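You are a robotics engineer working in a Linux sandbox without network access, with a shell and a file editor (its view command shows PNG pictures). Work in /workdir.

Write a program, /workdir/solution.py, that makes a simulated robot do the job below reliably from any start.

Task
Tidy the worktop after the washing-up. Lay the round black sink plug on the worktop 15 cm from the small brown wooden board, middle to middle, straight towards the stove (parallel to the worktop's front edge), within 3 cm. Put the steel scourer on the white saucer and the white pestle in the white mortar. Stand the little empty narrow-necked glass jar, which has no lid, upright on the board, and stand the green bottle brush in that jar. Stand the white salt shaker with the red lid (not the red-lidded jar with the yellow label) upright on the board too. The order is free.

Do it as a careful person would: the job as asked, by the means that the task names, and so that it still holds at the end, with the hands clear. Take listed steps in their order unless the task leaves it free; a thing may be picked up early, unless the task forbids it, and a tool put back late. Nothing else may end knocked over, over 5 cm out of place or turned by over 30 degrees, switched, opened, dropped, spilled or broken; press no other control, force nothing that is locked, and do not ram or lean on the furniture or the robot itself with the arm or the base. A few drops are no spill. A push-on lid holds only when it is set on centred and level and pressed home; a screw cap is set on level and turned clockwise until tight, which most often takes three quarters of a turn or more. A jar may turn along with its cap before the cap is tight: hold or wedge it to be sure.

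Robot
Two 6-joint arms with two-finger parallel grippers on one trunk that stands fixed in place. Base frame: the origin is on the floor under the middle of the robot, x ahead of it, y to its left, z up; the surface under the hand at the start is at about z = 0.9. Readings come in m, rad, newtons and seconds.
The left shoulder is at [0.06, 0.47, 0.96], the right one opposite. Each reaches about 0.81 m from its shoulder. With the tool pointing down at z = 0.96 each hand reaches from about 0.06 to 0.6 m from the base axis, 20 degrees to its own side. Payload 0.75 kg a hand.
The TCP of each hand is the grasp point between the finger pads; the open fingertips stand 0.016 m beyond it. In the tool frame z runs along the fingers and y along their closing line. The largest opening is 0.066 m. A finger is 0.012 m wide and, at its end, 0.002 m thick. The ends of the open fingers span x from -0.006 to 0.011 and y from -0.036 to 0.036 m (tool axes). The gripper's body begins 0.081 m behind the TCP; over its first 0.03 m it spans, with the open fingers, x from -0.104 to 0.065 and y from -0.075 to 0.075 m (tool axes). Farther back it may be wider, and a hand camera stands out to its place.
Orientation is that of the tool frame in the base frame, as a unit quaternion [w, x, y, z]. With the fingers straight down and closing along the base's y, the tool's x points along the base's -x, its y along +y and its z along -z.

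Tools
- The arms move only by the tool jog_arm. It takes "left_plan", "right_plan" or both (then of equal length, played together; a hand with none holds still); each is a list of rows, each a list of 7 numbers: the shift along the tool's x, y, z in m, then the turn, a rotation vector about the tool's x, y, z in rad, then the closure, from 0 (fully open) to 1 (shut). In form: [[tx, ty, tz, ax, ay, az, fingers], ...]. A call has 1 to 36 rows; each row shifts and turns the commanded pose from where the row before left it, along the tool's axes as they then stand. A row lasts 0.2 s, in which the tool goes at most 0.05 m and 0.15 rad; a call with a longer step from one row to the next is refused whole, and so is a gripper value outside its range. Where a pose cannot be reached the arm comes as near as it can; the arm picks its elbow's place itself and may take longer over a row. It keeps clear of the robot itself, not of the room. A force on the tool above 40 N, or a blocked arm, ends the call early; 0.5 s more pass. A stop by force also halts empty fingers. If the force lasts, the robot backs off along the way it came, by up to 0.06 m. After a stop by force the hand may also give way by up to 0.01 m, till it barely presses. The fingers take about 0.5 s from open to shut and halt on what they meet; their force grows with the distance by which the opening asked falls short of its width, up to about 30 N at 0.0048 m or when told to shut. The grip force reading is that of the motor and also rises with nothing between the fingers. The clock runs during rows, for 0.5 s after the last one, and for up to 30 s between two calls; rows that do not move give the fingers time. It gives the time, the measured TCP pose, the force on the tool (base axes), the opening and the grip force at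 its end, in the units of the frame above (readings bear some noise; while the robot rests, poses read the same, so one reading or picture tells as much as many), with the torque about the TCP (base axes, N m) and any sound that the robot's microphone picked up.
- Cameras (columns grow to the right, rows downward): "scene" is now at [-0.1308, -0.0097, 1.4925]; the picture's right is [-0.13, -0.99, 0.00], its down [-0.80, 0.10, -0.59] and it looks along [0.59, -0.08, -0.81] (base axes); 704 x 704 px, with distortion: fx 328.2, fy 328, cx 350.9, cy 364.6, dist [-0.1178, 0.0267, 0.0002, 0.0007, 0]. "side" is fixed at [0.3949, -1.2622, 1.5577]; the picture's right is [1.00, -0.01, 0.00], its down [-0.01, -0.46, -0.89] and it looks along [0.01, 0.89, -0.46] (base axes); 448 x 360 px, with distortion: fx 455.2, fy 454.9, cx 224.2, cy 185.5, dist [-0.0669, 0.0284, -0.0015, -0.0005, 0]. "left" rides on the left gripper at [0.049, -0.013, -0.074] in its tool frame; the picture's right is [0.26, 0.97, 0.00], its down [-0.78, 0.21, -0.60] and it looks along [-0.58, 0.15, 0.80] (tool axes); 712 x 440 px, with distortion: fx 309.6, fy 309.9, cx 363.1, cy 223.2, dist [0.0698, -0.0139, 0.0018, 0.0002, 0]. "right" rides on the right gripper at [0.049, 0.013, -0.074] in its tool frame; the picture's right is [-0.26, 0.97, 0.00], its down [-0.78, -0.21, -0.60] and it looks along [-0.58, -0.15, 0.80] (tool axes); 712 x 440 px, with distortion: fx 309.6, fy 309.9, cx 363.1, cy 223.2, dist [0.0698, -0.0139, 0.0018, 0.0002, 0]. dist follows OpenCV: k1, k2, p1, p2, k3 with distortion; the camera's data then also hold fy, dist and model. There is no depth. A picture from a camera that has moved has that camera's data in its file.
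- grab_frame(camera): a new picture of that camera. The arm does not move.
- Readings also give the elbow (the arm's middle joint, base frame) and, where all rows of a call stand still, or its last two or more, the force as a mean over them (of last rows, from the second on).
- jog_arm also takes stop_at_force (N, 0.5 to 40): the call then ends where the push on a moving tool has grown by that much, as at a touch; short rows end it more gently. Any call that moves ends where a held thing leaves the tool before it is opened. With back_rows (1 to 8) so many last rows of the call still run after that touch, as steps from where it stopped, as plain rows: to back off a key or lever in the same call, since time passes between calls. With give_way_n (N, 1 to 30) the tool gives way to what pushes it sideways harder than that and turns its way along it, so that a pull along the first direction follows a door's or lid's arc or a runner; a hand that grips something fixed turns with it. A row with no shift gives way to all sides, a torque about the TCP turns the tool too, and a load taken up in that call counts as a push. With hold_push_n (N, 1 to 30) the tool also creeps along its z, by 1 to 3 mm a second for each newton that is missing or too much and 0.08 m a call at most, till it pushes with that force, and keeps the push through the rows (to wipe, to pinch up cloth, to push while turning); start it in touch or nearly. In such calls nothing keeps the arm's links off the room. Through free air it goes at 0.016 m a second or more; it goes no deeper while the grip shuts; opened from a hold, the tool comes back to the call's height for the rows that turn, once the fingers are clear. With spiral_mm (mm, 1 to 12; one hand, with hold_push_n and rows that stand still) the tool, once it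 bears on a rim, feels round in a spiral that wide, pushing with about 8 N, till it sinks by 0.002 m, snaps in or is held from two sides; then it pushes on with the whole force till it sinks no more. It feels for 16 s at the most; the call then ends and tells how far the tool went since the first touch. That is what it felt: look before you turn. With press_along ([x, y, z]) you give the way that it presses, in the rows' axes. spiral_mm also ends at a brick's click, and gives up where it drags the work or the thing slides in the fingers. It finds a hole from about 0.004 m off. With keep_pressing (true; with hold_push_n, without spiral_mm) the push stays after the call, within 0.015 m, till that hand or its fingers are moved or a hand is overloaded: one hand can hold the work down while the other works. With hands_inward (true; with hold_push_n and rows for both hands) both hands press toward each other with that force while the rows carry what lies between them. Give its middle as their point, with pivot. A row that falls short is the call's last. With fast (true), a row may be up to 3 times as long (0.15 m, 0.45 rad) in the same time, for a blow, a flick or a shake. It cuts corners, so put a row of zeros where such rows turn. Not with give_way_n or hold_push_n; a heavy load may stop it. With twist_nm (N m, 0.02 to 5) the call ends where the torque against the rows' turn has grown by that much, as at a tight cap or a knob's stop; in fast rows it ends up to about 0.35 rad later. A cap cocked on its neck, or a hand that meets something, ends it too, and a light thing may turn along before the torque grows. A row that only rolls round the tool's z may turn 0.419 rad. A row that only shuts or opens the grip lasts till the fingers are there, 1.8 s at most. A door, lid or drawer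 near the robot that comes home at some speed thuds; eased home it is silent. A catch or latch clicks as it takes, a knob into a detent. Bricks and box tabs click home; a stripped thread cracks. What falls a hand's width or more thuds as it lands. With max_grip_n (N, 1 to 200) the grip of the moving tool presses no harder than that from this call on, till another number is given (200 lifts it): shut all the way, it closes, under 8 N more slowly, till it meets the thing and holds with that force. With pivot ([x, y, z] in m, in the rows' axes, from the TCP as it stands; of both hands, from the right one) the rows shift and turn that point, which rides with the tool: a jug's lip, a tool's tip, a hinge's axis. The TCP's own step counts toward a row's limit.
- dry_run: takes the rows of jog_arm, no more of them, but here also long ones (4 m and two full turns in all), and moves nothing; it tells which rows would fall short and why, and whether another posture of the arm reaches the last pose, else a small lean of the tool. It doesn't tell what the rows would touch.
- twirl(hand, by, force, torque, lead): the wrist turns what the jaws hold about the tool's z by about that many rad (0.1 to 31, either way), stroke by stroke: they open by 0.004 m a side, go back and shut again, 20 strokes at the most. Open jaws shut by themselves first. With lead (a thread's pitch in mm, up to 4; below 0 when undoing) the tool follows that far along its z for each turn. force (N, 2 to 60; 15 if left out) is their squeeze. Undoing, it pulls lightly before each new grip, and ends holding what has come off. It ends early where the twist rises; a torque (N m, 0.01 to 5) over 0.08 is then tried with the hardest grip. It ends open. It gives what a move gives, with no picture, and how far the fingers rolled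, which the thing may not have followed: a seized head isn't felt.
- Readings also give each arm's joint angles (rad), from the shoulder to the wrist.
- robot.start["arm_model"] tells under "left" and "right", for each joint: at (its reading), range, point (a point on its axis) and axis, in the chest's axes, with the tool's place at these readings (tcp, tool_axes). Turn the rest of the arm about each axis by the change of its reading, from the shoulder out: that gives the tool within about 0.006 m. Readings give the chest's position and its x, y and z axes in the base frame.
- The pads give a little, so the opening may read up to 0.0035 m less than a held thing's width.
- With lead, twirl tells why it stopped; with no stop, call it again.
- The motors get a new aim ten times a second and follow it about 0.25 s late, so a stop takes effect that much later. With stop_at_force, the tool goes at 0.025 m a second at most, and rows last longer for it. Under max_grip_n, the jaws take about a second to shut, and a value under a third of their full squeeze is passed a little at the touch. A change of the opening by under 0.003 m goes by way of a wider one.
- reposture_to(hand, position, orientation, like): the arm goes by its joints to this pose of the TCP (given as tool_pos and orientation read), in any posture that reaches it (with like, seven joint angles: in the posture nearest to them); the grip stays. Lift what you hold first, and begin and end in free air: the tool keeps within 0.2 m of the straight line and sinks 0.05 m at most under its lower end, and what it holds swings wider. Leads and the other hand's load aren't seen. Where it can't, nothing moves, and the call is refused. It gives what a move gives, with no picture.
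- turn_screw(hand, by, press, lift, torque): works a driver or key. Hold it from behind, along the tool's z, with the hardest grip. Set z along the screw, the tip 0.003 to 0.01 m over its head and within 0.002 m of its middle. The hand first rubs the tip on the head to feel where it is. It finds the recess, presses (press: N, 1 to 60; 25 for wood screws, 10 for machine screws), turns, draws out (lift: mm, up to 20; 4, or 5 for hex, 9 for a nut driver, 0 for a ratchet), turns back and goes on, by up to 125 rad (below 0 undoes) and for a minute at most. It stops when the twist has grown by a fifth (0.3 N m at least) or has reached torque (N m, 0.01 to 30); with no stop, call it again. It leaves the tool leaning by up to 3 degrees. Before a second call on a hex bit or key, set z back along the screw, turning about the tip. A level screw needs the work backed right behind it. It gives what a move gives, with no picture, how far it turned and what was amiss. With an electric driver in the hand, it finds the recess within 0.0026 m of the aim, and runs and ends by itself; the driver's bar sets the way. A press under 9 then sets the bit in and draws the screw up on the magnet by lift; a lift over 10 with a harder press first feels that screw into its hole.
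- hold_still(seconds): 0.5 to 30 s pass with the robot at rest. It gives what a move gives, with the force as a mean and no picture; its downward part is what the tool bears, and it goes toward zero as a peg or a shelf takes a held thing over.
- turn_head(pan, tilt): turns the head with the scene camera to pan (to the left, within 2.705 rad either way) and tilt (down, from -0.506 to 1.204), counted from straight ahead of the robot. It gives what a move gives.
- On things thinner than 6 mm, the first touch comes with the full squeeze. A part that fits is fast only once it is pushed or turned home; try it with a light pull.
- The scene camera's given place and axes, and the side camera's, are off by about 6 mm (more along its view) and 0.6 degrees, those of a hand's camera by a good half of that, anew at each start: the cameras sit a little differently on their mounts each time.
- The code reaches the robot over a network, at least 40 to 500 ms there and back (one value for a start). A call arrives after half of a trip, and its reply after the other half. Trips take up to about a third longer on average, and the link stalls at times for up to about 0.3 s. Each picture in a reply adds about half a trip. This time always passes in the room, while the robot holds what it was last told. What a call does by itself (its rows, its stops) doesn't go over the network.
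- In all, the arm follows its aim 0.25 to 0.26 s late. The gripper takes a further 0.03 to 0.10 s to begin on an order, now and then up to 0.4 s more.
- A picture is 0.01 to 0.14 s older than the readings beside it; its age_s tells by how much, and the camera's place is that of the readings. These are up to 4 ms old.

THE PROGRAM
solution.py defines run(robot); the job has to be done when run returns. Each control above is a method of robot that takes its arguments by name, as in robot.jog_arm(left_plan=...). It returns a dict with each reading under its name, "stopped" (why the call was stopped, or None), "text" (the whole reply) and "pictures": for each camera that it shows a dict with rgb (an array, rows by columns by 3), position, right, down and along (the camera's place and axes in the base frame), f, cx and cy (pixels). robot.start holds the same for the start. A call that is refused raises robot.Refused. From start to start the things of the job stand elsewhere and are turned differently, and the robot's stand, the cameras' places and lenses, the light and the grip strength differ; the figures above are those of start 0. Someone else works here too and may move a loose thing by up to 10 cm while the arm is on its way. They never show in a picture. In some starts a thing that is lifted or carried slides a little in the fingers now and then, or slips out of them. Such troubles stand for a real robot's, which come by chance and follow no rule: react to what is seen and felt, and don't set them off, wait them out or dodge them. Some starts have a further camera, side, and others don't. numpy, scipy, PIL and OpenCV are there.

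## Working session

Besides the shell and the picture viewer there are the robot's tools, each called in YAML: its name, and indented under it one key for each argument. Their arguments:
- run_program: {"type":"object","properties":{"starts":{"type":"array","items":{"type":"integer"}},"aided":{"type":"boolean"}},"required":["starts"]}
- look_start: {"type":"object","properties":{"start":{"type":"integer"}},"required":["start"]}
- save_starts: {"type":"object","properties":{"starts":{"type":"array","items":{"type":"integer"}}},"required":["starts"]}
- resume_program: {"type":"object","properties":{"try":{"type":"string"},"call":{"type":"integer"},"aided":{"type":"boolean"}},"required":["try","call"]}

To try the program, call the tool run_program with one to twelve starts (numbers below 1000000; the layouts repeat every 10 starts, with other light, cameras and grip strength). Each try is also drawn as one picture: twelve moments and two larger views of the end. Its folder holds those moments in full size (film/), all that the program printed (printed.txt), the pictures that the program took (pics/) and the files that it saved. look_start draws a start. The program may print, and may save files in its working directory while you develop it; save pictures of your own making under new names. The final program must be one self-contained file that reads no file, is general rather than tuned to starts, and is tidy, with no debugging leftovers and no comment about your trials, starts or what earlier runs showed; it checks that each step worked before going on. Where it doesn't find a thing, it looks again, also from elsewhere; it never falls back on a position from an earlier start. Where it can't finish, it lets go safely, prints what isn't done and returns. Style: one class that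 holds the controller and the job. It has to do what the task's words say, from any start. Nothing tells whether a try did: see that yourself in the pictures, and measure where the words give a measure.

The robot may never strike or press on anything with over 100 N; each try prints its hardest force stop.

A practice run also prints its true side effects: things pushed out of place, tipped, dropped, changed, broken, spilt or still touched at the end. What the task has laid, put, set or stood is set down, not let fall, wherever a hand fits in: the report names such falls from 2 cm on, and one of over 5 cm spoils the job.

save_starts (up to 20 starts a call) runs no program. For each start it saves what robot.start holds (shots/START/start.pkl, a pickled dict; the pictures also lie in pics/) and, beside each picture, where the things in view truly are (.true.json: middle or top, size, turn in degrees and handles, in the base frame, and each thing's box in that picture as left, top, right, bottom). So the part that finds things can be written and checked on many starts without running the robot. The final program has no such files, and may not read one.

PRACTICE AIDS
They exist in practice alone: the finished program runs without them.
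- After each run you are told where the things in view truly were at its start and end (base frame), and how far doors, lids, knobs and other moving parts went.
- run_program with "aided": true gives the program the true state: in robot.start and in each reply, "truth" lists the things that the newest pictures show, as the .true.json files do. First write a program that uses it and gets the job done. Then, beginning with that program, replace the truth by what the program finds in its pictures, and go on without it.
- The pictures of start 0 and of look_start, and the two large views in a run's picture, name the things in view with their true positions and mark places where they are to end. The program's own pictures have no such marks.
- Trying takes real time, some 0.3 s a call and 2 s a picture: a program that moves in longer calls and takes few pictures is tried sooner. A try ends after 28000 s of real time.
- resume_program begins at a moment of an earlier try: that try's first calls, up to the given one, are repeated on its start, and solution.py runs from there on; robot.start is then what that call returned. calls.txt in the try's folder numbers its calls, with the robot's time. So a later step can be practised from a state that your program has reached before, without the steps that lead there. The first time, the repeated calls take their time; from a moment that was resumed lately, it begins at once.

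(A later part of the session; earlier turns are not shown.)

View /workdir/tmp/ov0.png

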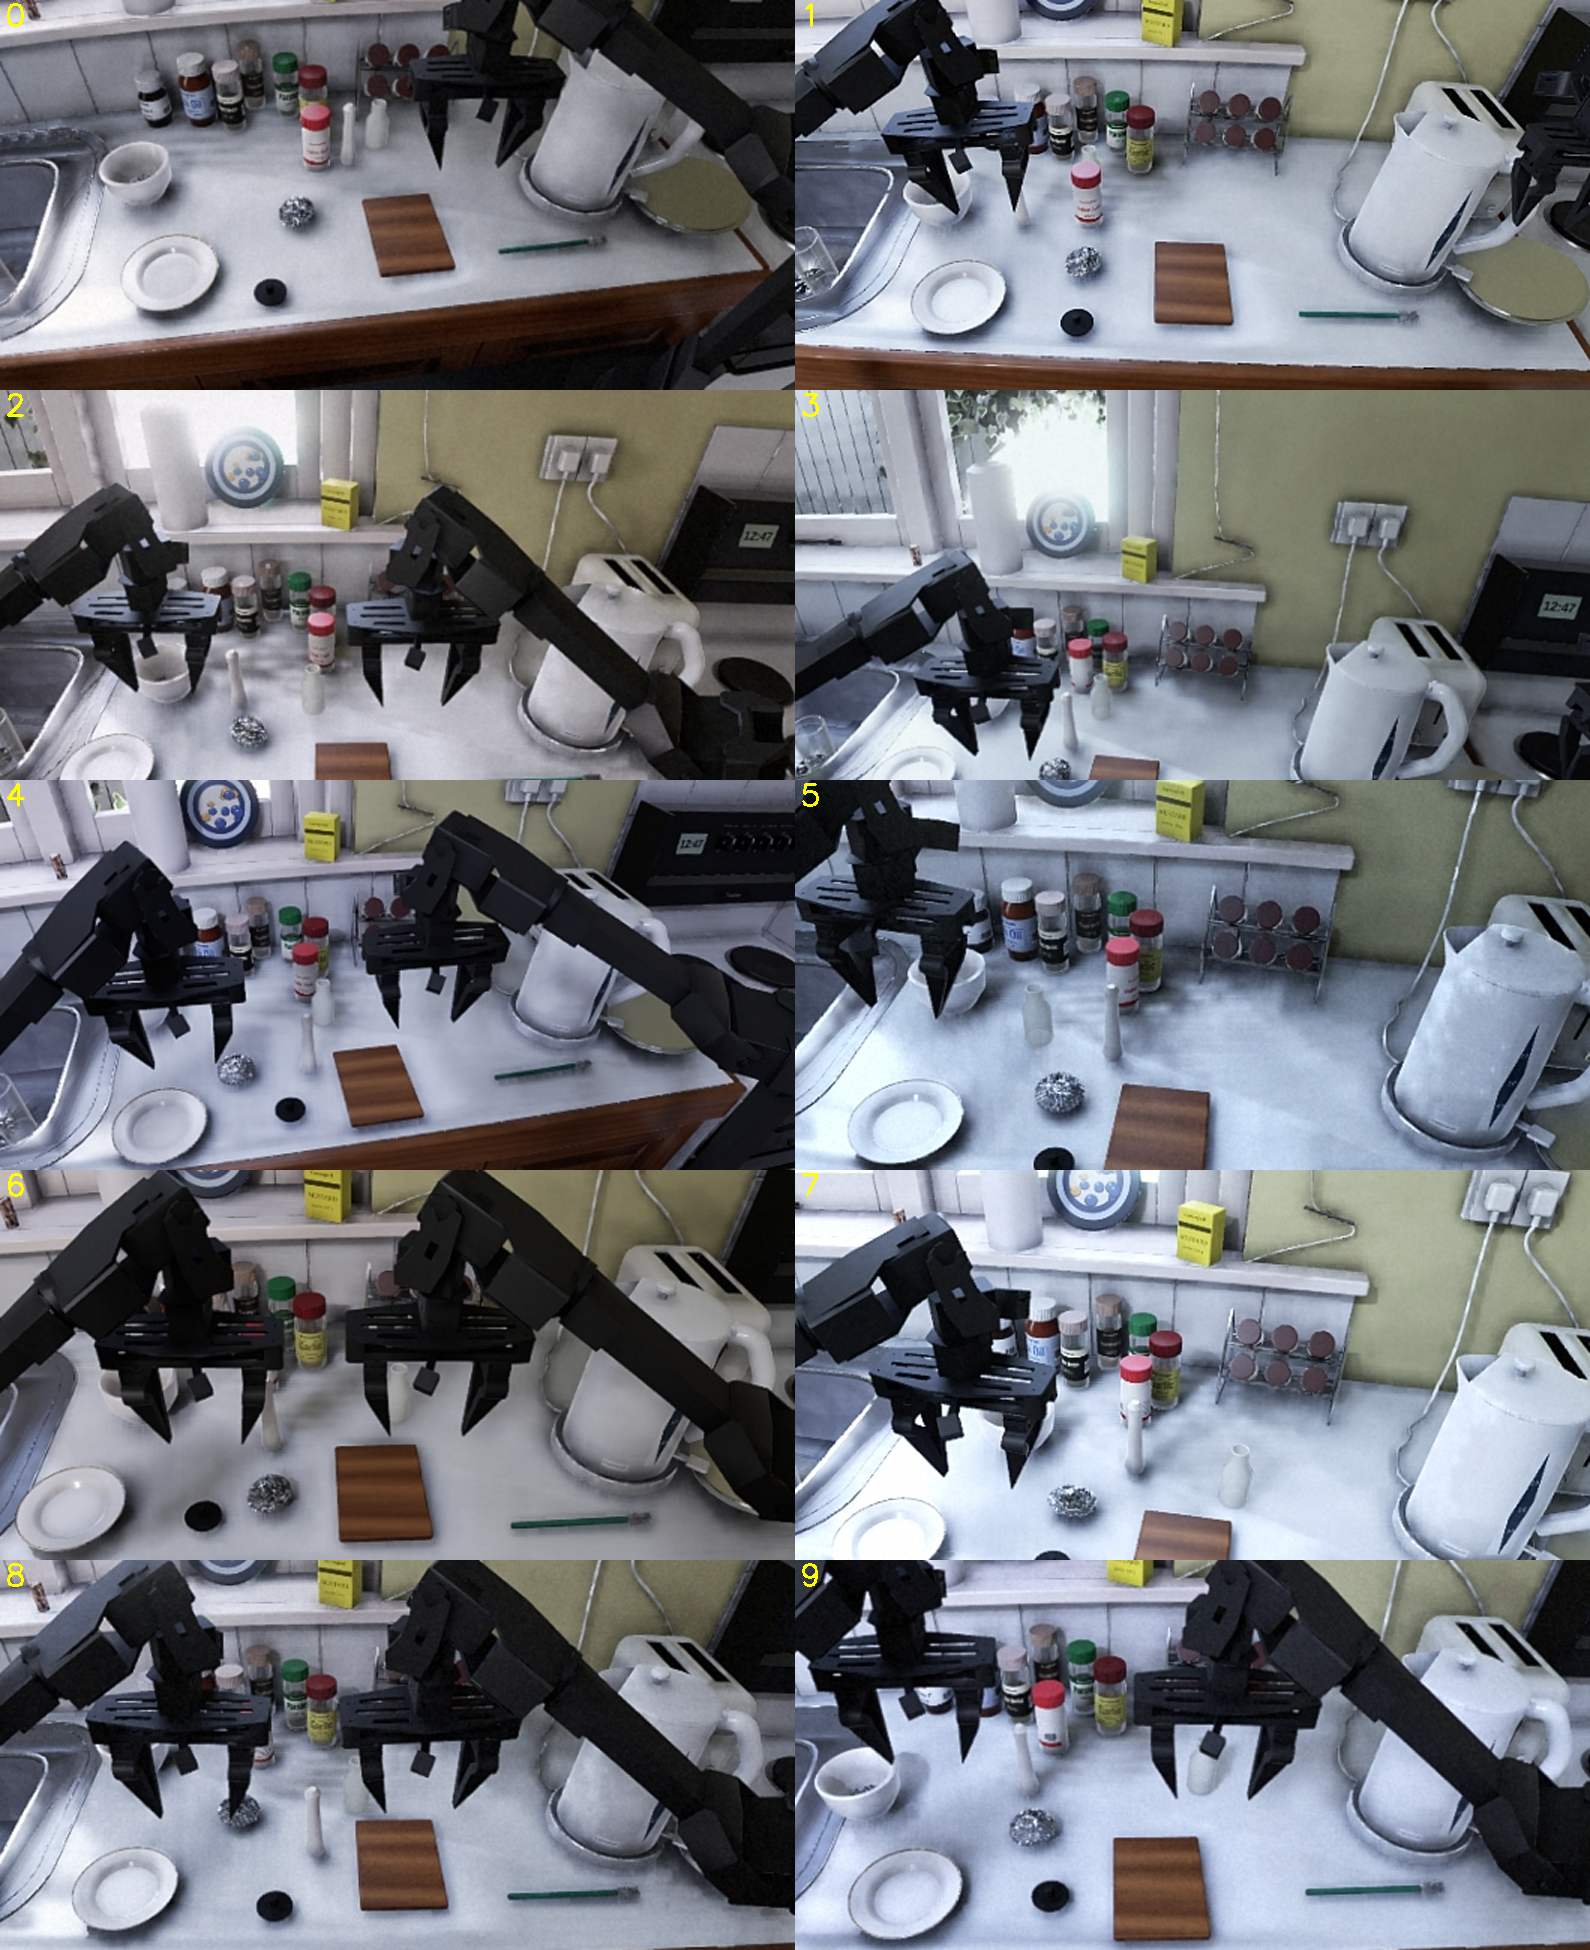

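```bash
cd /workdir; cat > solution.py <<'E'
import numpy as np, pickle, time, os, sys
from scipy.spatial.transform import Rotation as Rot
def qR(q): return Rot.from_quat([q[1],q[2],q[3],q[0]]).as_matrix()
def run(robot):
    print(os.getcwd(), os.listdir('.'), os.path.exists('/workdir/tmp'), [a for a in dir(robot) if not a.startswith('_')])
    log=[robot.start]
    def show(tag,r,t0):
        log.append(r)
        print(tag,'wall %.1f'%(time.time()-t0),'t',r.get('t'),r.get('right_tool_pos'),r.get('right_orientation'),r.get('right_force'),r.get('right_width'),r.get('stopped'),list(r.get('pictures',{})), [k for k in r if k not in robot.start])
    t0=time.time(); r=robot.jog_arm(right_plan=[[0,0,-0.02,0,0,0,0]]*3); show('up',r,t0); print(r['text'])
    t0=time.time(); r=robot.jog_arm(right_plan=[[0,0,0,0,0,0,0]]); show('zero',r,t0)
    t0=time.time(); r=robot.jog_arm(right_plan=[[0,0,0,0,0,0,0]]); show('zero',r,t0)
    t0=time.time(); r=robot.jog_arm(right_plan=[[0,0,0.02,0,0,0,0]]*3); show('down',r,t0)
    for i in range(4):
        t0=time.time(); r=robot.jog_arm(right_plan=[[-0.002,0,0,0,0,0,0]]); show('2mm',r,t0)
    t0=time.time(); r=robot.hold_still(seconds=1); show('hold',r,t0); print(r['text'])
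    t0=time.time(); r=robot.grab_frame(camera='right'); show('grab',r,t0); print(r['text'])
    t0=time.time(); r=robot.dry_run(right_plan=[[-0.6,0,0,0,0,0,0]]); print(r)
    t0=time.time(); r=robot.reposture_to(hand='right',position=[0.2,-0.47,1.25],orientation=[0,0,1,0]); show('rep',r,t0); print(r['text'])
    t0=time.time(); r=robot.turn_head(pan=0,tilt=0.7); show('head',r,t0); print(r['text'])
    pickle.dump(log,open('log.pkl','wb'))
E
```

```text
(no output)
```

run_program:
  starts: [0]
  aided: true

```text
start 0: the program crashed; ended at 11 s after 12 calls; force stops 0; side effects: none; picture: runs/002_start0/film.png
truly, at the start (base frame, m): sink plug middle [0.306, 0.024, 0.912], turned -10.0 degrees; worktop beside the sink top [0.39, -0.07, 0.9], turned -90.0 degrees; steel scourer middle [0.462, -0.029, 0.915], turned 158.0 degrees; saucer middle [0.361, 0.176, 0.91], turned -157.0 degrees; pestle middle [0.594, -0.138, 0.962], turned -110.0 degrees; mortar middle [0.567, 0.239, 0.933], turned 128.0 degrees; bottle brush jar middle [0.645, -0.201, 0.946], turned -115.0 degrees; small wooden board middle [0.398, -0.204, 0.906], turned -90.0 degrees; bottle brush middle [0.339, -0.44, 0.907], turned 0.0 degrees; soap bottle top [0.645, -0.201, 0.905], turned -115.0 degrees; salt shaker middle [0.595, -0.079, 0.956], turned -88.0 degrees; salt shaker lid middle [0.595, -0.079, 1.004], turned -88.0 degrees; kettle lid middle [0.475, -0.539, 1.143], turned to -0.0 degrees (shut 0.0, open 82.0); electric kettle middle [0.457, -0.562, 1.036], turned -128.0 degrees; pint glass middle [0.505, 0.575, 0.804], turned -90.0 degrees; kettle base middle [0.478, -0.535, 0.911], turned -128.0 degrees
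truly, at the end (base frame, m): sink plug middle [0.306, 0.024, 0.912], turned -10.0 degrees; worktop beside the sink top [0.39, -0.07, 0.9], turned -90.0 degrees; steel scourer middle [0.462, -0.029, 0.915], turned 158.0 degrees; saucer middle [0.361, 0.176, 0.91], turned -157.0 degrees; pestle middle [0.594, -0.138, 0.962], turned -110.0 degrees; mortar middle [0.567, 0.239, 0.933], turned 128.0 degrees; bottle brush jar middle [0.645, -0.201, 0.946], turned -115.0 degrees; small wooden board middle [0.398, -0.204, 0.906], turned -90.0 degrees; bottle brush middle [0.339, -0.44, 0.907], turned 0.0 degrees; soap bottle top [0.645, -0.201, 0.905], turned -115.0 degrees; salt shaker middle [0.595, -0.079, 0.956], turned -88.0 degrees; salt shaker lid middle [0.595, -0.079, 1.004], turned -88.0 degrees; kettle lid middle [0.475, -0.539, 1.143], turned to -0.0 degrees (shut 0.0, open 82.0); electric kettle middle [0.457, -0.562, 1.036], turned -128.0 degrees; pint glass middle [0.505, 0.575, 0.804], turned -90.0 degrees; kettle base middle [0.478, -0.535, 0.911], turned -128.0 degrees
truly, parts that move: kettle lid turns from 0 (shut) to 82 (open) degrees: -0 at the start, -0 to -0 on the way, -0 at the end
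 -0.138, 0.962], 'size': [0.032, 0.032, 0.125], 'yaw': -110.0, 'tilt': 0, 'foot_top_z': [0.9, 1.025]}, {'name': 'mortar', 'centre': [0.567, 0.239, 0.933], 'size': [0.12, 0.12, 0.067], 'yaw': 128.0, 'tilt': 0, 'foot_top_z': [0.9, 0.967]}, {'name': 'bottle brush jar', 'centre': [0.645, -0.201, 0.946], 'size': [0.043, 0.043, 0.092], 'yaw': -115.0, 'tilt': 0, 'foot_top_z': [0.9, 0.992]}, {'name': 'small wooden board', 'centre': [0.398, -0.204, 0.906], 'size': [0.12, 0.17, 0.012], 'yaw': -90.0, 'tilt': 0, 'foot_top_z': [0.9, 0.912]}, {'name': 'bottle brush', 'centre': [0.339, -0.44, 0.907], 'size': [0.017, 0.016, 0.19], 'yaw': 0.0, 'tilt': 89, 'foot_top_z': [0.896, 0.917]}, {'name': 'soap bottle', 'top': [0.645, -0.201, 0.905], 'size': [0.028, 0.028], 'yaw': -115.0}, {'name': 'salt shaker', 'centre': [0.595, -0.079, 0.956], 'size': [0.048, 0.048, 0.112], 'yaw': -88.0, 'tilt': 0, 'foot_top_z': [0.9, 1.012]}, {'name': 'salt shaker lid', 'centre': [0.595, -0.079, 1.004], 'size': [0.05, 0.049, 0.022], 'yaw': -88.0, 'tilt': 0, 'foot_top_z': [0.993, 1.015]}, {'name': 'kettle lid', 'centre': [0.475, -0.539, 1.143], 'handles': [[0.488, -0.523, 1.167]], 'moves': 'turns', 'axis': [0.79, -0.62, 0.0], 'pivot': [0.431, -0.595, 1.144], 'now': -0.0, 'shut_open': [0.0, 82.0]}, {'name': 'electric kettle', 'centre': [0.457, -0.562, 1.036], 'size': [0.226, 0.157, 0.24], 'yaw': -128.0, 'tilt': 0, 'foot_top_z': [0.916, 1.156]}, {'name': 'pint glass', 'centre': [0.505, 0.575, 0.804], 'size': [0.08, 0.076, 0.135], 'yaw': -90.0, 'tilt': 0, 'foot_top_z': [0.736, 0.872]}, {'name': 'kettle base', 'centre': [0.478, -0.535, 0.911], 'size': [0.183, 0.183, 0.023], 'yaw': -128.0, 'tilt': 0, 'foot_top_z': [0.9, 0.923]}], 'pictures': {}}
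Traceback (most recent call last):
  File "solution.py", line 19, in run
    t0=time.time(); r=robot.reposture_to(hand='right',position=[0.2,-0.47,1.25],orientation=[0,0,1,0]); show('rep',r,t0); print(r['text'])
                      ~~~~~~~~~~~~~~~~~~^^^^^^^^^^^^^^^^^^^^^^^^^^^^^^^^^^^^^^^^^^^^^^^^^^^^^^^^^^^^^^
Refused: it found no way there; nothing moved
```

```bash
cd /workdir; ls -R runs/002_start0 | head -80; cat runs/002_start0/calls.txt; cut -c1-900 runs/002_start0/printed.txt
```

```text
runs/002_start0:
calls.txt
film
film.png
pics
printed.txt
solution.py

runs/002_start0/film:
00_0s.png
01_0s.png
02_5s.png
03_5s.png
04_5s.png
05_5s.png
06_11s.png
07_11s.png
08_11s.png
09_11s.png
10_11s.png
11_11s.png

runs/002_start0/pics:
000_left.json
000_left.png
000_right.json
000_right.png
000_scene.json
000_scene.png
000_side.json
000_side.png
011_right.json
011_right.png
1 1.3 s jog_arm
2 2.2 s jog_arm
3 3.1 s jog_arm
4 4.4 s jog_arm
5 5.3 s jog_arm
6 6.3 s jog_arm
7 7.2 s jog_arm
8 8.1 s jog_arm
9 9.8 s hold_still
10 10.0 s grab_frame
11 10.3 s dry_run
/workdir/runs/002_start0 ['.link', 'solution.py', 'printed.txt', 'pics'] True ['Refused', 'start']
up wall 1.8 t 1.3 [0.2818, -0.2153, 1.2161] [0.001, 0.0, 1.0, 0.001] [-9.7, -10.7, -16.1] 0.0659 None [] ["right joints allow a turn about the tool's z of"]
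t: 1.3
left_tool_pos: [0.3006, 0.4706, 1.1579]
left_orientation: [-0.003, 0.001, 1.0, 0.0]
left_force: [-0.9, -0.4, -1.4]
left_moment: [0.03, -0.22, 0.03]
left_width: 0.0659
left_gripper_force: 0.1
left_joint angles: [-0.002, -0.335, 0.0, 1.585, 0.0, 1.901, -0.003]
left_elbow: [0.0181, 0.4698, 1.263]
right_tool_pos: [0.2818, -0.2153, 1.2161]
right_orientation: [0.001, 0.0, 1.0, 0.001]
right_force: [-9.7, -10.7, -16.1]
right_moment: [0.17, -0.29, -0.04]
right_width: 0.0659
right_gripper_force: 0.1
right_joint angles: [0.855, 0.084, 0.0, 0.916, 0.0, 2.138, 0.853]
right_elbow: [0.1158, -0.406, 1.2541]
right joints allow a turn about the tool's z of: [2.094, -3.84]
chest position: [0.0, -0.0002, 0.96]
chest axes: [[1.0, 0.0, 0.0], [0.0, 1.0, 0.0], [0.0, 0.0, 1.0]]
head pan, tilt: [-0.127, 0.937]
zero wall 1.0 t 2.2 [0.2819, -0.2152, 1.2167] [0.001, 0.0, 1.0, 0.001] [-10.2, -11.9, -17.3] 0.0659 None [] ['left_mean force', 'right_mean force', "right joints allow a turn about the tool's z of"]
zero wall 1.0 t 3.1 [0.2819, -0.2152, 1.2168] [0.001, 0.0, 1.0, 0.001] [-10.0, -10.7, -14.6] 0.0659 None [] ['left_mean force', 'right_mean force', "right joints allow a turn about the tool's z of"]
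down wall 1.5 t 4.4 [0.2848, -0.2111, 1.1491] [-0.009, 0.0, 1.0, -0.01] [10.5, 13.5, 10.5] 0.0659 None [] ["right joints allow a turn about the tool's z of"]
2mm wall 1.2 t 5.3 [0.2847, -0.2116, 1.1486] [-0.008, 0.0, 1.0, -0.009] [-2.6, -1.2, -7.5] 0.0659 None [] ["right joints allow a turn about the tool's z of"]
2mm wall 1.7 t 6.3 [0.2869, -0.2125, 1.1504] [-0.006, 0.001, 1.0, -0.007] [-3.2, -2.9, -9.5] 0.0659 None [] ["right joints allow a turn about the tool's z of"]
2mm wall 1.0 t 7.2 [0.2881, -0.2132, 1.1523] [-0.003, 0.001, 1.0, -0.004] [-5.6, -4.9, -10.9] 0.0659 None [] ["right joints allow a turn about the tool's z of"]
2mm wall 1.0 t 8.1 [0.2893, -0.2132, 1.1538] [-0.002, 0.001, 1.0, -0.003] [-6.8, -7.4, -12.0] 0.0659 None [] ["right joints allow a turn about the tool's z of"]
hold wall 1.8 t 9.8 [0.2894, -0.2132, 1.1542] [-0.002, 0.001, 1.0, -0.002] [-5.4, -6.2, -10.6] 0.0659 None [] ['left_mean force', 'right_mean force']
t: 9.8
left_tool_pos: [0.3005, 0.4707, 1.1579]
left_orientation: [-0.004, 0.0, 1.0, 0.0]
left_force: [-0.2, -0.1, -1.6]
left_mean force: [-0.52, -0.24, -0.81]
left_moment: [0.03, -0.12, 0.03]
left_width: 0.0659
left_gripper_force: 0.0
left_joint angles: [-0.002, -0.335, 0.0, 1.585, 0.0, 1.901, -0.003]
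left_elbow: [0.0181, 0.4698, 1.263]
right_tool_pos: [0.2894, -0.2132, 1.1542]
right_orientation: [-0.002, 0.001, 1.0, -0.002]
right_force: [-5.4, -6.2, -10.6]
right_mean force: [-6.75, -6.1, -9.87]
right_moment: [0.18, -0.28, -0.05]
right_width: 0.0659
right_gripper_force: 0.1
right_joint angles: [0.841, 0.003, 0.0, 1.248, 0.0, 1.895, 0.841]
right_elbow: [0.1, -0.4251, 1.2601]
chest position: [0.0, -0.0002, 0.96]
chest axes: [[1.0, 0.0, 0.0], [0.0, 1.0, 0.0], [0.0, 0.0, 1.0]]
head pan, tilt: [-0.127, 0.937]
grab wall 1.2 t None None None None None None ['right'] ['taken']
taken
{'stopped': None, 'text': 'right hand would fall short: row 1 (row 1: joint 5 at its end (1 is at the shoulder); short by 0.451 m and 0.0 rad; no clear posture reaches the last pose from here)', 'right hand would fall short': 'row 1 (row 1: joint 5 at its end (1 is at the shoulder); short by 0.451 m and 0.0 rad; no clear posture reaches the last pose from here)', 'truth': [{'name': 'sink plug', 'centre': [0.306, 0.024, 0.912], 'size': [0.05, 0.05, 0.024], 'yaw': -10.0, 'tilt': 0, 'foot_top_z': [0.9, 0.924]}, {'name': 'worktop beside the sink', 'top': [0.39, -0.07, 0.9], 'size': [0.68, 0.24], 'yaw': -90.0}, {'name': 'steel scourer', 'centre': [0.462, -0.029, 0.915], 'size': [0.064, 0.056, 0.03], 'yaw': 158.0, 'tilt': 10, 'foot_top_z': [0.893, 0.936]}, {'name': 'saucer', 'centre': [0.361, 0.176, 0.91], 'size': [0.15, 0.15, 0.02], 'yaw': -157.0, 'tilt': 0, 'foot_top_z': [0.9, 0.92]}, {'name
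Traceback (most recent call last):
  File "solution.py", line 19, in run
    t0=time.time(); r=robot.reposture_to(hand='right',position=[0.2,-0.47,1.25],orientation=[0,0,1,0]); show('rep',r,t0); print(r['text'])
                      ~~~~~~~~~~~~~~~~~~^^^^^^^^^^^^^^^^^^^^^^^^^^^^^^^^^^^^^^^^^^^^^^^^^^^^^^^^^^^^^^
Refused: it found no way there; nothing moved
```

```bash
cd /workdir; mkdir -p dev; cat > dev/base.py <<'E'
import numpy as np, pickle, time, os, sys, cv2
from scipy.spatial.transform import Rotation as Rot
np.set_printoptions(precision=4,suppress=True,linewidth=200)
def qR(q): return Rot.from_quat([q[1],q[2],q[3],q[0]]).as_matrix()
SH={'left':np.array([.06,.47,.96]),'right':np.array([.06,-.47,.96])}
UP=np.array([0,0,1.])
def rot(ax,a): return Rot.from_rotvec(np.array(ax,float)*a).as_matrix()
def frame(az,tilt,roll=0):
    return rot(UP,az)@rot([0,1,0],np.pi-tilt)@rot(UP,roll)
def azim(h,p): return np.arctan2(p[1]-SH[h][1],p[0]-SH[h][0])
L1,L2,L3,OFF=.3059,.3,.1997,.196
def ik(h,p,R,flip=False):
    w=p-L3*R[:,2]-SH[h]
    az=np.arctan2(w[1],w[0]); r=np.hypot(w[0],w[1]); d=np.linalg.norm(w)
    c=(d*d-L1*L1-L2*L2)/(2*L1*L2)
    if abs(c)>1: return None
    b=np.arccos(c)
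    up=np.arctan2(r,w[2])-np.arctan2(L2*np.sin(b),L1+L2*np.cos(b))
    M=(rot(UP,az)@rot([0,1,0],up+b)).T@R
    q6=np.arccos(np.clip(M[2,2],-1,1)); q5=np.arctan2(M[1,2],M[0,2]); 
    if abs(q5)>np.pi/2 and not flip: q5-=np.sign(q5)*np.pi; q6=-q6
    N=(rot(UP,q5)@rot([0,1,0],q6)).T@M
    q7=np.arctan2(N[1,0],N[0,0])
    return np.array([az,up-OFF,b+OFF,q5,q6,q7])
def fk(h,q):
    A=rot(UP,q[0]); e=SH[h]+A@rot([0,1,0],q[1]+OFF)@UP*L1
    B=A@rot([0,1,0],q[1]+q[2]); w=e+B@UP*L2
    R=B@rot(UP,q[3])@rot([0,1,0],q[4])@rot(UP,q[5])
    return w+R[:,2]*L3,R
LO=np.array([-3.05,-1.81,.3,-3.05,-1.83,-3.05]);HI=np.array([3.05,1.22,3.1,3.05,2.19,3.05])
def ok(q): return q is not None and (q>LO).all() and (q<HI).all()
class Dev:
    def __init__(s,robot):
        s.r=robot; s.last=robot.start; s.log=[]; s.truth={}
        s.cmd={h:s.pose(h) for h in SH}; s.grip={h:0. for h in SH}; s.note(robot.start)
        s.log.append(('start',robot.start,None,dict(s.truth)))
    def note(s,r):
        for t in r.get('truth',[]) or []: s.truth[t['name']]=t
        if 't' in r: s.last=r
        return r
    def pose(s,h): return np.array(s.last[h+'_tool_pos']),qR(s.last[h+'_orientation'])
    def follow(s,h,poses,speed=.03,**kw):
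        p,R=s.cmd[h]; rows=[]
        for p1,R1 in poses:
            rv=Rot.from_matrix(R.T@R1).as_rotvec(); n=int(max(1,np.ceil(np.linalg.norm(p1-p)/speed),np.ceil(np.linalg.norm(rv)/.12)))
            dp=(p1-p)/n
            for i in range(n):
                rows.append([*map(float,R.T@dp),*map(float,rv/n),s.grip[h]]); R=R@Rot.from_rotvec(rv/n).as_matrix(); p=p+dp
        for i in range(0,len(rows),36):
            r=s.note(s.r.jog_arm(**{h+'_plan':rows[i:i+36]},**kw))
            if r['stopped']: print('STOPPED',r['stopped']); s.cmd[h]=s.pose(h); return r
        s.cmd[h]=(p,R); return r
    def joint(s,h,p,R,**kw):
        q0=ik(h,*s.cmd[h]); q1=ik(h,p,R); assert ok(q1),(h,p,q1)
        n=int(np.ceil(max(np.abs(q1-q0).max()/.08,np.linalg.norm(p-s.cmd[h][0])/.025,1)))
        return s.follow(h,[fk(h,q0+(q1-q0)*(i+1)/n) for i in range(n)],speed=.045,**kw)
    def settle(s,h,p,R,n=3,tol=.0012):
        for i in range(n):
            pm,Rm=s.pose(h)
            if np.linalg.norm(p-pm)<tol: break
            s.follow(h,[(s.cmd[h][0]+(p-pm)*.8,s.cmd[h][1])])
    def close(s,h,g,**kw):
        s.grip[h]=g; return s.note(s.r.jog_arm(**{h+'_plan':[[0,0,0,0,0,0,g]]*2},**kw))
    def snap(s,cam,tag):
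        r=s.note(s.r.grab_frame(camera=cam)); s.log.append((tag,r['pictures'][cam],{k:v for k,v in s.last.items() if k not in('text','pictures','truth')},dict(s.truth))); return r['pictures'][cam]
    def save(s): pickle.dump(s.log,open('log.pkl','wb'))
E
cat > solution.py <<'E'
import sys; sys.path.insert(0,'/workdir/dev')
from base import *
def run(robot):
    d=Dev(robot)
    try:
        for h in SH:
            print(h,ik(h,*d.pose(h)),robot.start[h+'_joint angles'])
        T={k:np.array(v['centre']) for k,v in d.truth.items() if 'centre' in v}
        def park(h):
            s=1 if h=='left' else -1
            p=np.array([.22,s*.5,1.3]); d.joint(h,p,frame(azim(h,p),1.0))
        park('left');park('right')
        d.note(robot.turn_head(pan=0,tilt=.75)); d.snap('scene','park'); d.snap('side','park')
        def view(h,name,z,tilt,Ds,roll=0):
            c=T[name].copy(); c[2]=z
            R=frame(azim(h,c),tilt,roll)
            for D in Ds:
                p=c-R[:,2]*D
                if not ok(ik(h,p,R)): print('no',name,D); continue
                d.joint(h,p,R); pm,Rm=d.pose(h)
                print(name,D,pm-p,Rot.from_matrix(R.T@Rm).as_rotvec(),d.last[h+'_force'])
                d.snap(h,f'{name} {D}')
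            d.snap('scene',name)
            d.joint(h,c-R[:,2]*Ds[0],R)
        b=T['small wooden board']
        view('right','small wooden board',.912,.5,[.25,.18]); view('right','small wooden board',.912,.9,[.25,.18]); view('right','small wooden board',.912,.5,[.2],roll=1.5);view('right','small wooden board',.912,.5,[.2],roll=-1.5)
        view('right','bottle brush',.91,.1,[.2,.12,.06],roll=0)
        park('right')
        view('left','small wooden board',.912,.8,[.25,.18]); view('left','small wooden board',.912,1.1,[.3]);
        view('left','sink plug',.91,.3,[.18,.1,.05])
        view('left','saucer',.91,.2,[.18,.1])
        view('left','mortar',.95,.5,[.18,.1])
        view('left','steel scourer',.915,.4,[.18,.1,.05])
        view('left','pestle',1.,.8,[.18,.1,.05])
        view('left','bottle brush jar',.97,.9,[.2,.12,.06])
        view('left','salt shaker',.98,1.0,[.2,.13,.07])
        park('left')
    finally: d.save()
E
```

```text
(no output)
```

run_program:
  starts: [5]
  aided: true

```text
start 5: the program crashed; ended at 0 s after 0 calls; force stops 0; side effects: none; picture: runs/003_start5/film.png
truly, at the start (base frame, m): sink plug middle [0.358, 0.172, 0.912], turned -125.0 degrees; worktop beside the sink top [0.44, 0.13, 0.9], turned -90.0 degrees; steel scourer middle [0.472, 0.19, 0.915], turned -79.0 degrees; saucer middle [0.392, 0.378, 0.91], turned -148.0 degrees; pestle middle [0.569, 0.135, 0.962], turned 132.0 degrees; mortar middle [0.669, 0.415, 0.933], turned 172.0 degrees; bottle brush jar middle [0.596, 0.251, 0.946], turned -91.0 degrees; small wooden board middle [0.422, 0.051, 0.906], turned -90.0 degrees; bottle brush middle [0.389, -0.24, 0.907], turned 0.0 degrees; soap bottle top [0.596, 0.251, 0.905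], turned -91.0 degrees; salt shaker middle [0.691, 0.139, 0.956], turned -23.0 degrees; kettle lid middle [0.525, -0.339, 1.143], turned to -0.0 degrees (shut 0.0, open 82.0); big saucepan lid middle [0.448, -0.524, 0.926], turned 91.0 degrees; kettle switch middle [0.458, -0.424, 0.938], turned to -0.0 degrees (shut 0.0, open 14.0); electric kettle middle [0.507, -0.362, 1.036], turned -128.0 degrees; kettle base middle [0.528, -0.335, 0.911], turned -128.0 degrees
truly, at the end (base frame, m): sink plug middle [0.358, 0.172, 0.912], turned -125.0 degrees; worktop beside the sink top [0.44, 0.13, 0.9], turned -90.0 degrees; steel scourer middle [0.472, 0.19, 0.915], turned -79.0 degrees; saucer middle [0.392, 0.378, 0.91], turned -148.0 degrees; pestle middle [0.569, 0.135, 0.962], turned 132.0 degrees; mortar middle [0.669, 0.415, 0.933], turned 172.0 degrees; bottle brush jar middle [0.596, 0.251, 0.946], turned -91.0 degrees; small wooden board middle [0.422, 0.051, 0.906], turned -90.0 degrees; bottle brush middle [0.389, -0.24, 0.907], turned 0.0 degrees; soap bottle top [0.596, 0.251, 0.905], turned -91.0 degrees; salt shaker middle [0.691, 0.139, 0.956], turned -23.0 degrees; kettle lid middle [0.525, -0.339, 1.143], turned to -0.0 degrees (shut 0.0, open 82.0); big saucepan lid middle [0.448, -0.524, 0.926], turned 91.0 degrees; kettle switch middle [0.458, -0.424, 0.938], turned to -0.0 degrees (shut 0.0, open 14.0); electric kettle middle [0.507, -0.362, 1.036], turned -128.0 degrees; kettle base middle [0.528, -0.335, 0.911], turned -128.0 degrees
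truly, parts that move: kettle lid turns from 0 (shut) to 82 (open) degrees: -0 at the start, -0 to -0 on the way, -0 at the end; kettle switch turns from 0 (shut) to 14 (open) degrees: -0 at the start, -0 to -0 on the way, -0 at the end
left [-0.6495 -0.0572  1.2439  0.0012  1.9634 -0.649 ] [0.649, -0.056, 0.0, 1.243, 0.0, 1.965, 0.648]
right [ 0.0004 -0.3365  1.5847 -0.0021  1.8994  0.0017] [0.0, -0.335, 0.0, 1.585, -0.002, 1.901, 0.0]
Traceback (most recent call last):
  File "solution.py", line 12, in run
    park('left');park('right')
    ~~~~^^^^^^^^
  File "solution.py", line 11, in park
    p=np.array([.22,s*.5,1.3]); d.joint(h,p,frame(azim(h,p),1.0))
                                ~~~~~~~^^^^^^^^^^^^^^^^^^^^^^^^^^
  File "/workdir/dev/base.py", line 54, in joint
    q0=ik(h,*s.cmd[h]); q1=ik(h,p,R); assert ok(q1),(h,p,q1)
                                             ~~^^^^
AssertionError: ('left', array([0.22, 0.5 , 1.3 ]), array([-2.9562, -0.9142,  1.6737, -0.    , -2.901 ,  3.1416]))
```

```bash
cd /workdir; sed -i 's/p=np.array(\[.22,s\*.5,1.3\]); d.joint(h,p,frame(azim(h,p),1.0))/p=np.array([.28,s*.47,1.2]); d.joint(h,p,frame(azim(h,p),.2))/' solution.py
```

```text
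(no output)
```

run_program:
  starts: [5]
  aided: true

```text
start 5: the program ran to its end; ended at 123 s after 98 calls; force stops 0; side effects: none; picture: runs/004_start5/film.png
truly, at the start (base frame, m): sink plug middle [0.358, 0.172, 0.912], turned -125.0 degrees; worktop beside the sink top [0.44, 0.13, 0.9], turned -90.0 degrees; steel scourer middle [0.472, 0.19, 0.915], turned -79.0 degrees; saucer middle [0.392, 0.378, 0.91], turned -148.0 degrees; pestle middle [0.569, 0.135, 0.962], turned 132.0 degrees; mortar middle [0.669, 0.415, 0.933], turned 172.0 degrees; bottle brush jar middle [0.596, 0.251, 0.946], turned -91.0 degrees; small wooden board middle [0.422, 0.051, 0.906], turned -90.0 degrees; bottle brush middle [0.389, -0.24, 0.907], turned 0.0 degrees; soap bottle top [0.596, 0.251, 0.905], turned -91.0 degrees; salt shaker middle [0.691, 0.139, 0.956], turned -23.0 degrees; kettle lid middle [0.525, -0.339, 1.143], turned to -0.0 degrees (shut 0.0, open 82.0); big saucepan lid middle [0.448, -0.524, 0.926], turned 91.0 degrees; kettle switch middle [0.458, -0.424, 0.938], turned to -0.0 degrees (shut 0.0, open 14.0); electric kettle middle [0.507, -0.362, 1.036], turned -128.0 degrees; kettle base middle [0.528, -0.335, 0.911], turned -128.0 degrees
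truly, at the end (base frame, m): sink plug middle [0.358, 0.172, 0.912], turned -125.0 degrees; worktop beside the sink top [0.44, 0.13, 0.9], turned -90.0 degrees; steel scourer middle [0.472, 0.19, 0.915], turned -79.0 degrees; saucer middle [0.392, 0.378, 0.91], turned -148.0 degrees; pestle middle [0.576, 0.059, 0.914], turned -171.0 degrees; mortar middle [0.669, 0.415, 0.933], turned 172.0 degrees; bottle brush jar middle [0.596, 0.251, 0.946], turned -91.0 degrees; small wooden board middle [0.422, 0.051, 0.906], turned -90.0 degrees; bottle brush middle [0.389, -0.24, 0.907], turned 0.0 degrees; soap bottle top [0.596, 0.251, 0.905], turned -91.0 degrees; salt shaker middle [0.691, 0.139, 0.956], turned -23.0 degrees; kettle lid middle [0.525, -0.339, 1.143], turned to -0.0 degrees (shut 0.0, open 82.0); big saucepan lid middle [0.448, -0.524, 0.926], turned 91.0 degrees; kettle switch middle [0.458, -0.424, 0.938], turned to -0.0 degrees (shut 0.0, open 14.0); electric kettle middle [0.507, -0.362, 1.036], turned -128.0 degrees; kettle base middle [0.528, -0.335, 0.911], turned -128.0 degrees
truly, parts that move: kettle lid turns from 0 (shut) to 82 (open) degrees: -0 at the start, -0 to -0 on the way, -0 at the end; kettle switch turns from 0 (shut) to 14 (open) degrees: -0 at the start, -0 to -0 on the way, -0 at the end
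0.25 [ 0.0006  0.0024 -0.0101] [ 0.0053  0.0309 -0.0098] [8.7, 12.2, 3.5]
small wooden board 0.18 [-0.0043 -0.0048 -0.0045] [ 0.003   0.0205 -0.0107] [-8.3, -11.1, -3.0]
small wooden board 0.2 [ 0.0001 -0.0019 -0.0041] [ 0.0099 -0.011  -0.0075] [-10.9, -17.6, -10.7]
small wooden board 0.2 [ 0.      0.0004 -0.004 ] [-0.0115  0.0081  0.0034] [-4.1, -5.0, -2.9]
bottle brush 0.2 [ 0.0026  0.0045 -0.0085] [ 0.009   0.0169 -0.0066] [12.9, 10.9, 5.5]
bottle brush 0.12 [ 0.0001  0.0009 -0.0005] [ 0.0086  0.0062 -0.0003] [6.8, 5.5, 7.5]
bottle brush 0.06 [-0.0002 -0.0007  0.0037] [ 0.0077 -0.0046 -0.0008] [1.6, 3.0, 7.7]
small wooden board 0.25 [-0.001   0.0026  0.0052] [-0.0066 -0.0106  0.0018] [0.5, 1.3, 6.3]
small wooden board 0.18 [-0.002   0.0034  0.0006] [-0.0063  0.0038  0.0038] [-5.9, 9.5, -2.7]
small wooden board 0.3 [-0.     -0.     -0.0008] [-0.0013  0.0057  0.008 ] [5.5, -8.0, 4.4]
sink plug 0.18 [-0.0027  0.0014  0.0006] [-0.0009 -0.008   0.0043] [-8.7, 6.2, -7.6]
sink plug 0.1 [-0.0004  0.0005  0.006 ] [-0.0027 -0.0118  0.0027] [0.6, -0.3, 5.5]
sink plug 0.05 [ 0.0007 -0.0002  0.006 ] [-0.0027 -0.0118  0.0027] [1.3, 0.3, 6.4]
saucer 0.18 [ 0.0013 -0.0037 -0.0026] [0.0066 0.0052 0.0071] [11.6, -3.2, 4.4]
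saucer 0.1 [ 0.0003 -0.0016  0.0058] [ 0.0034 -0.0129 -0.0002] [0.6, -1.2, 6.6]
mortar 0.18 [-0.0042 -0.0008 -0.0019] [0.0091 0.0102 0.0025] [-16.9, 0.1, -8.5]
mortar 0.1 [-0.0008 -0.0002  0.0045] [ 0.0076 -0.0019 -0.0012] [2.0, -0.1, 6.9]
steel scourer 0.18 [ 0.0046  0.0014 -0.0092] [-0.0052  0.0178 -0.0065] [12.4, -7.8, 6.1]
steel scourer 0.1 [0.0017 0.0025 0.0072] [-0.0029 -0.006  -0.0013] [0.6, 0.0, 7.0]
steel scourer 0.05 [0.0015 0.0004 0.0072] [-0.0028 -0.0076  0.0026] [1.8, -0.9, 5.9]
pestle 0.18 [ 0.0018 -0.0023 -0.0106] [0.0038 0.0288 0.0032] [12.9, -8.6, 6.0]
pestle 0.1 [-0.0025  0.0023  0.0002] [0.0007 0.0064 0.0008] [-12.0, 8.0, -3.9]
pestle 0.05 [-0.0018  0.0022  0.0006] [0.0004 0.0072 0.0002] [-12.8, 8.8, -2.0]
bottle brush jar 0.2 [ 0.0012 -0.002  -0.0058] [ 0.0084  0.0182 -0.0002] [12.4, -4.5, 3.1]
bottle brush jar 0.12 [-0.0038  0.0019 -0.0001] [ 0.0034  0.0078 -0.0061] [-12.5, 3.8, -2.5]
bottle brush jar 0.06 [-0.0017  0.0019 -0.0001] [ 0.0017  0.0081 -0.0052] [-12.3, 5.2, -1.5]
salt shaker 0.2 [-0.0016  0.0032 -0.0014] [-0.0001  0.008  -0.0008] [-12.0, 6.3, -3.0]
salt shaker 0.13 [-0.0017  0.0027 -0.0009] [ 0.0016  0.0076 -0.0018] [-13.2, 8.0, -1.8]
salt shaker 0.07 [-0.0032  0.0015 -0.0005] [0.0031 0.0028 0.0029] [-15.1, 8.6, -2.6]
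```

```bash
cd /workdir; cat > dev/sheet.py <<'E'
import pickle,sys,cv2,numpy as np
def sheet(ims,labels,out,cols=3,scale=1):
    H=max(i.shape[0] for i in ims);W=max(i.shape[1] for i in ims); o=[]
    for im,l in zip(ims,labels):
        c=np.zeros((H,W,3),np.uint8); c[:im.shape[0],:im.shape[1]]=im
        c=cv2.resize(c,None,fx=scale,fy=scale,interpolation=cv2.INTER_AREA if scale<1 else cv2.INTER_CUBIC)
        cv2.putText(c,str(l),(4,16),0,.5,(0,0,0),3);cv2.putText(c,str(l),(4,16),0,.5,(255,255,0),1); o.append(c)
    while len(o)%cols: o.append(np.zeros_like(o[0]))
    cv2.imwrite(out,np.vstack([np.hstack(o[i:i+cols]) for i in range(0,len(o),cols)])[:,:,::-1])
if __name__=='__main__':
    L=pickle.load(open(sys.argv[1]+'/log.pkl','rb'))
    if len(sys.argv)==2:
        for i,e in enumerate(L): print(i,e[0],e[1]['rgb'].shape if 'rgb' in e[1] else '',e[3].get('pestle',{}).get('tilt'))
    else:
        idx=[int(x) for x in sys.argv[2].split(',')]
        sheet([L[i][1]['rgb'] for i in idx],[f'{i} {L[i][0]}' for i in idx],'tmp/s.png',int(sys.argv[3]),float(sys.argv[4]))
E
python3 dev/sheet.py runs/004_start5 | tr '\n' ';'
```

```text
0 start  0;1 park (704, 704, 3) 0;2 park (360, 448, 3) 0;3 small wooden board 0.25 (440, 712, 3) 0;4 small wooden board 0.18 (440, 712, 3) 0;5 small wooden board (704, 704, 3) 0;6 small wooden board 0.25 (440, 712, 3) 0;7 small wooden board 0.18 (440, 712, 3) 0;8 small wooden board (704, 704, 3) 0;9 small wooden board 0.2 (440, 712, 3) 0;10 small wooden board (704, 704, 3) 0;11 small wooden board 0.2 (440, 712, 3) 0;12 small wooden board (704, 704, 3) 0;13 bottle brush 0.2 (440, 712, 3) 0;14 bottle brush 0.12 (440, 712, 3) 0;15 bottle brush 0.06 (440, 712, 3) 0;16 bottle brush (704, 704, 3) 0;17 small wooden board 0.25 (440, 712, 3) 0;18 small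 wooden board 0.18 (440, 712, 3) 0;19 small wooden board (704, 704, 3) 0;20 small wooden board 0.3 (440, 712, 3) 0;21 small wooden board (704, 704, 3) 0;22 sink plug 0.18 (440, 712, 3) 0;23 sink plug 0.1 (440, 712, 3) 0;24 sink plug 0.05 (440, 712, 3) 0;25 sink plug (704, 704, 3) 0;26 saucer 0.18 (440, 712, 3) 0;27 saucer 0.1 (440, 712, 3) 0;28 saucer (704, 704, 3) 0;29 mortar 0.18 (440, 712, 3) 0;30 mortar 0.1 (440, 712, 3) 0;31 mortar (704, 704, 3) 0;32 steel scourer 0.18 (440, 712, 3) 0;33 steel scourer 0.1 (440, 712, 3) 0;34 steel scourer 0.05 (440, 712, 3) 0;35 steel scourer (704, 704, 3) 0;36 pestle 0.18 (440, 712, 3) 0;37 pestle 0.1 (440, 712, 3) 0;38 pestle 0.05 (440, 712, 3) 0;39 pestle (704, 704, 3) 0;40 bottle brush jar 0.2 (440, 712, 3) 0;41 bottle brush jar 0.12 (440, 712, 3) 0;42 bottle brush jar 0.06 (440, 712, 3) 0;43 bottle brush jar (704, 704, 3) 0;44 salt shaker 0.2 (440, 712, 3) 0;45 salt shaker 0.13 (440, 712, 3) 0;46 salt shaker 0.07 (440, 712, 3) 79;47 salt shaker (704, 704, 3) 93;
```

```bash
cd /workdir; python3 dev/sheet.py runs/004_start5 14,24,27,30,34,37,38,41,42,44,45,46 3 0.8
```

```text
(no output)
```

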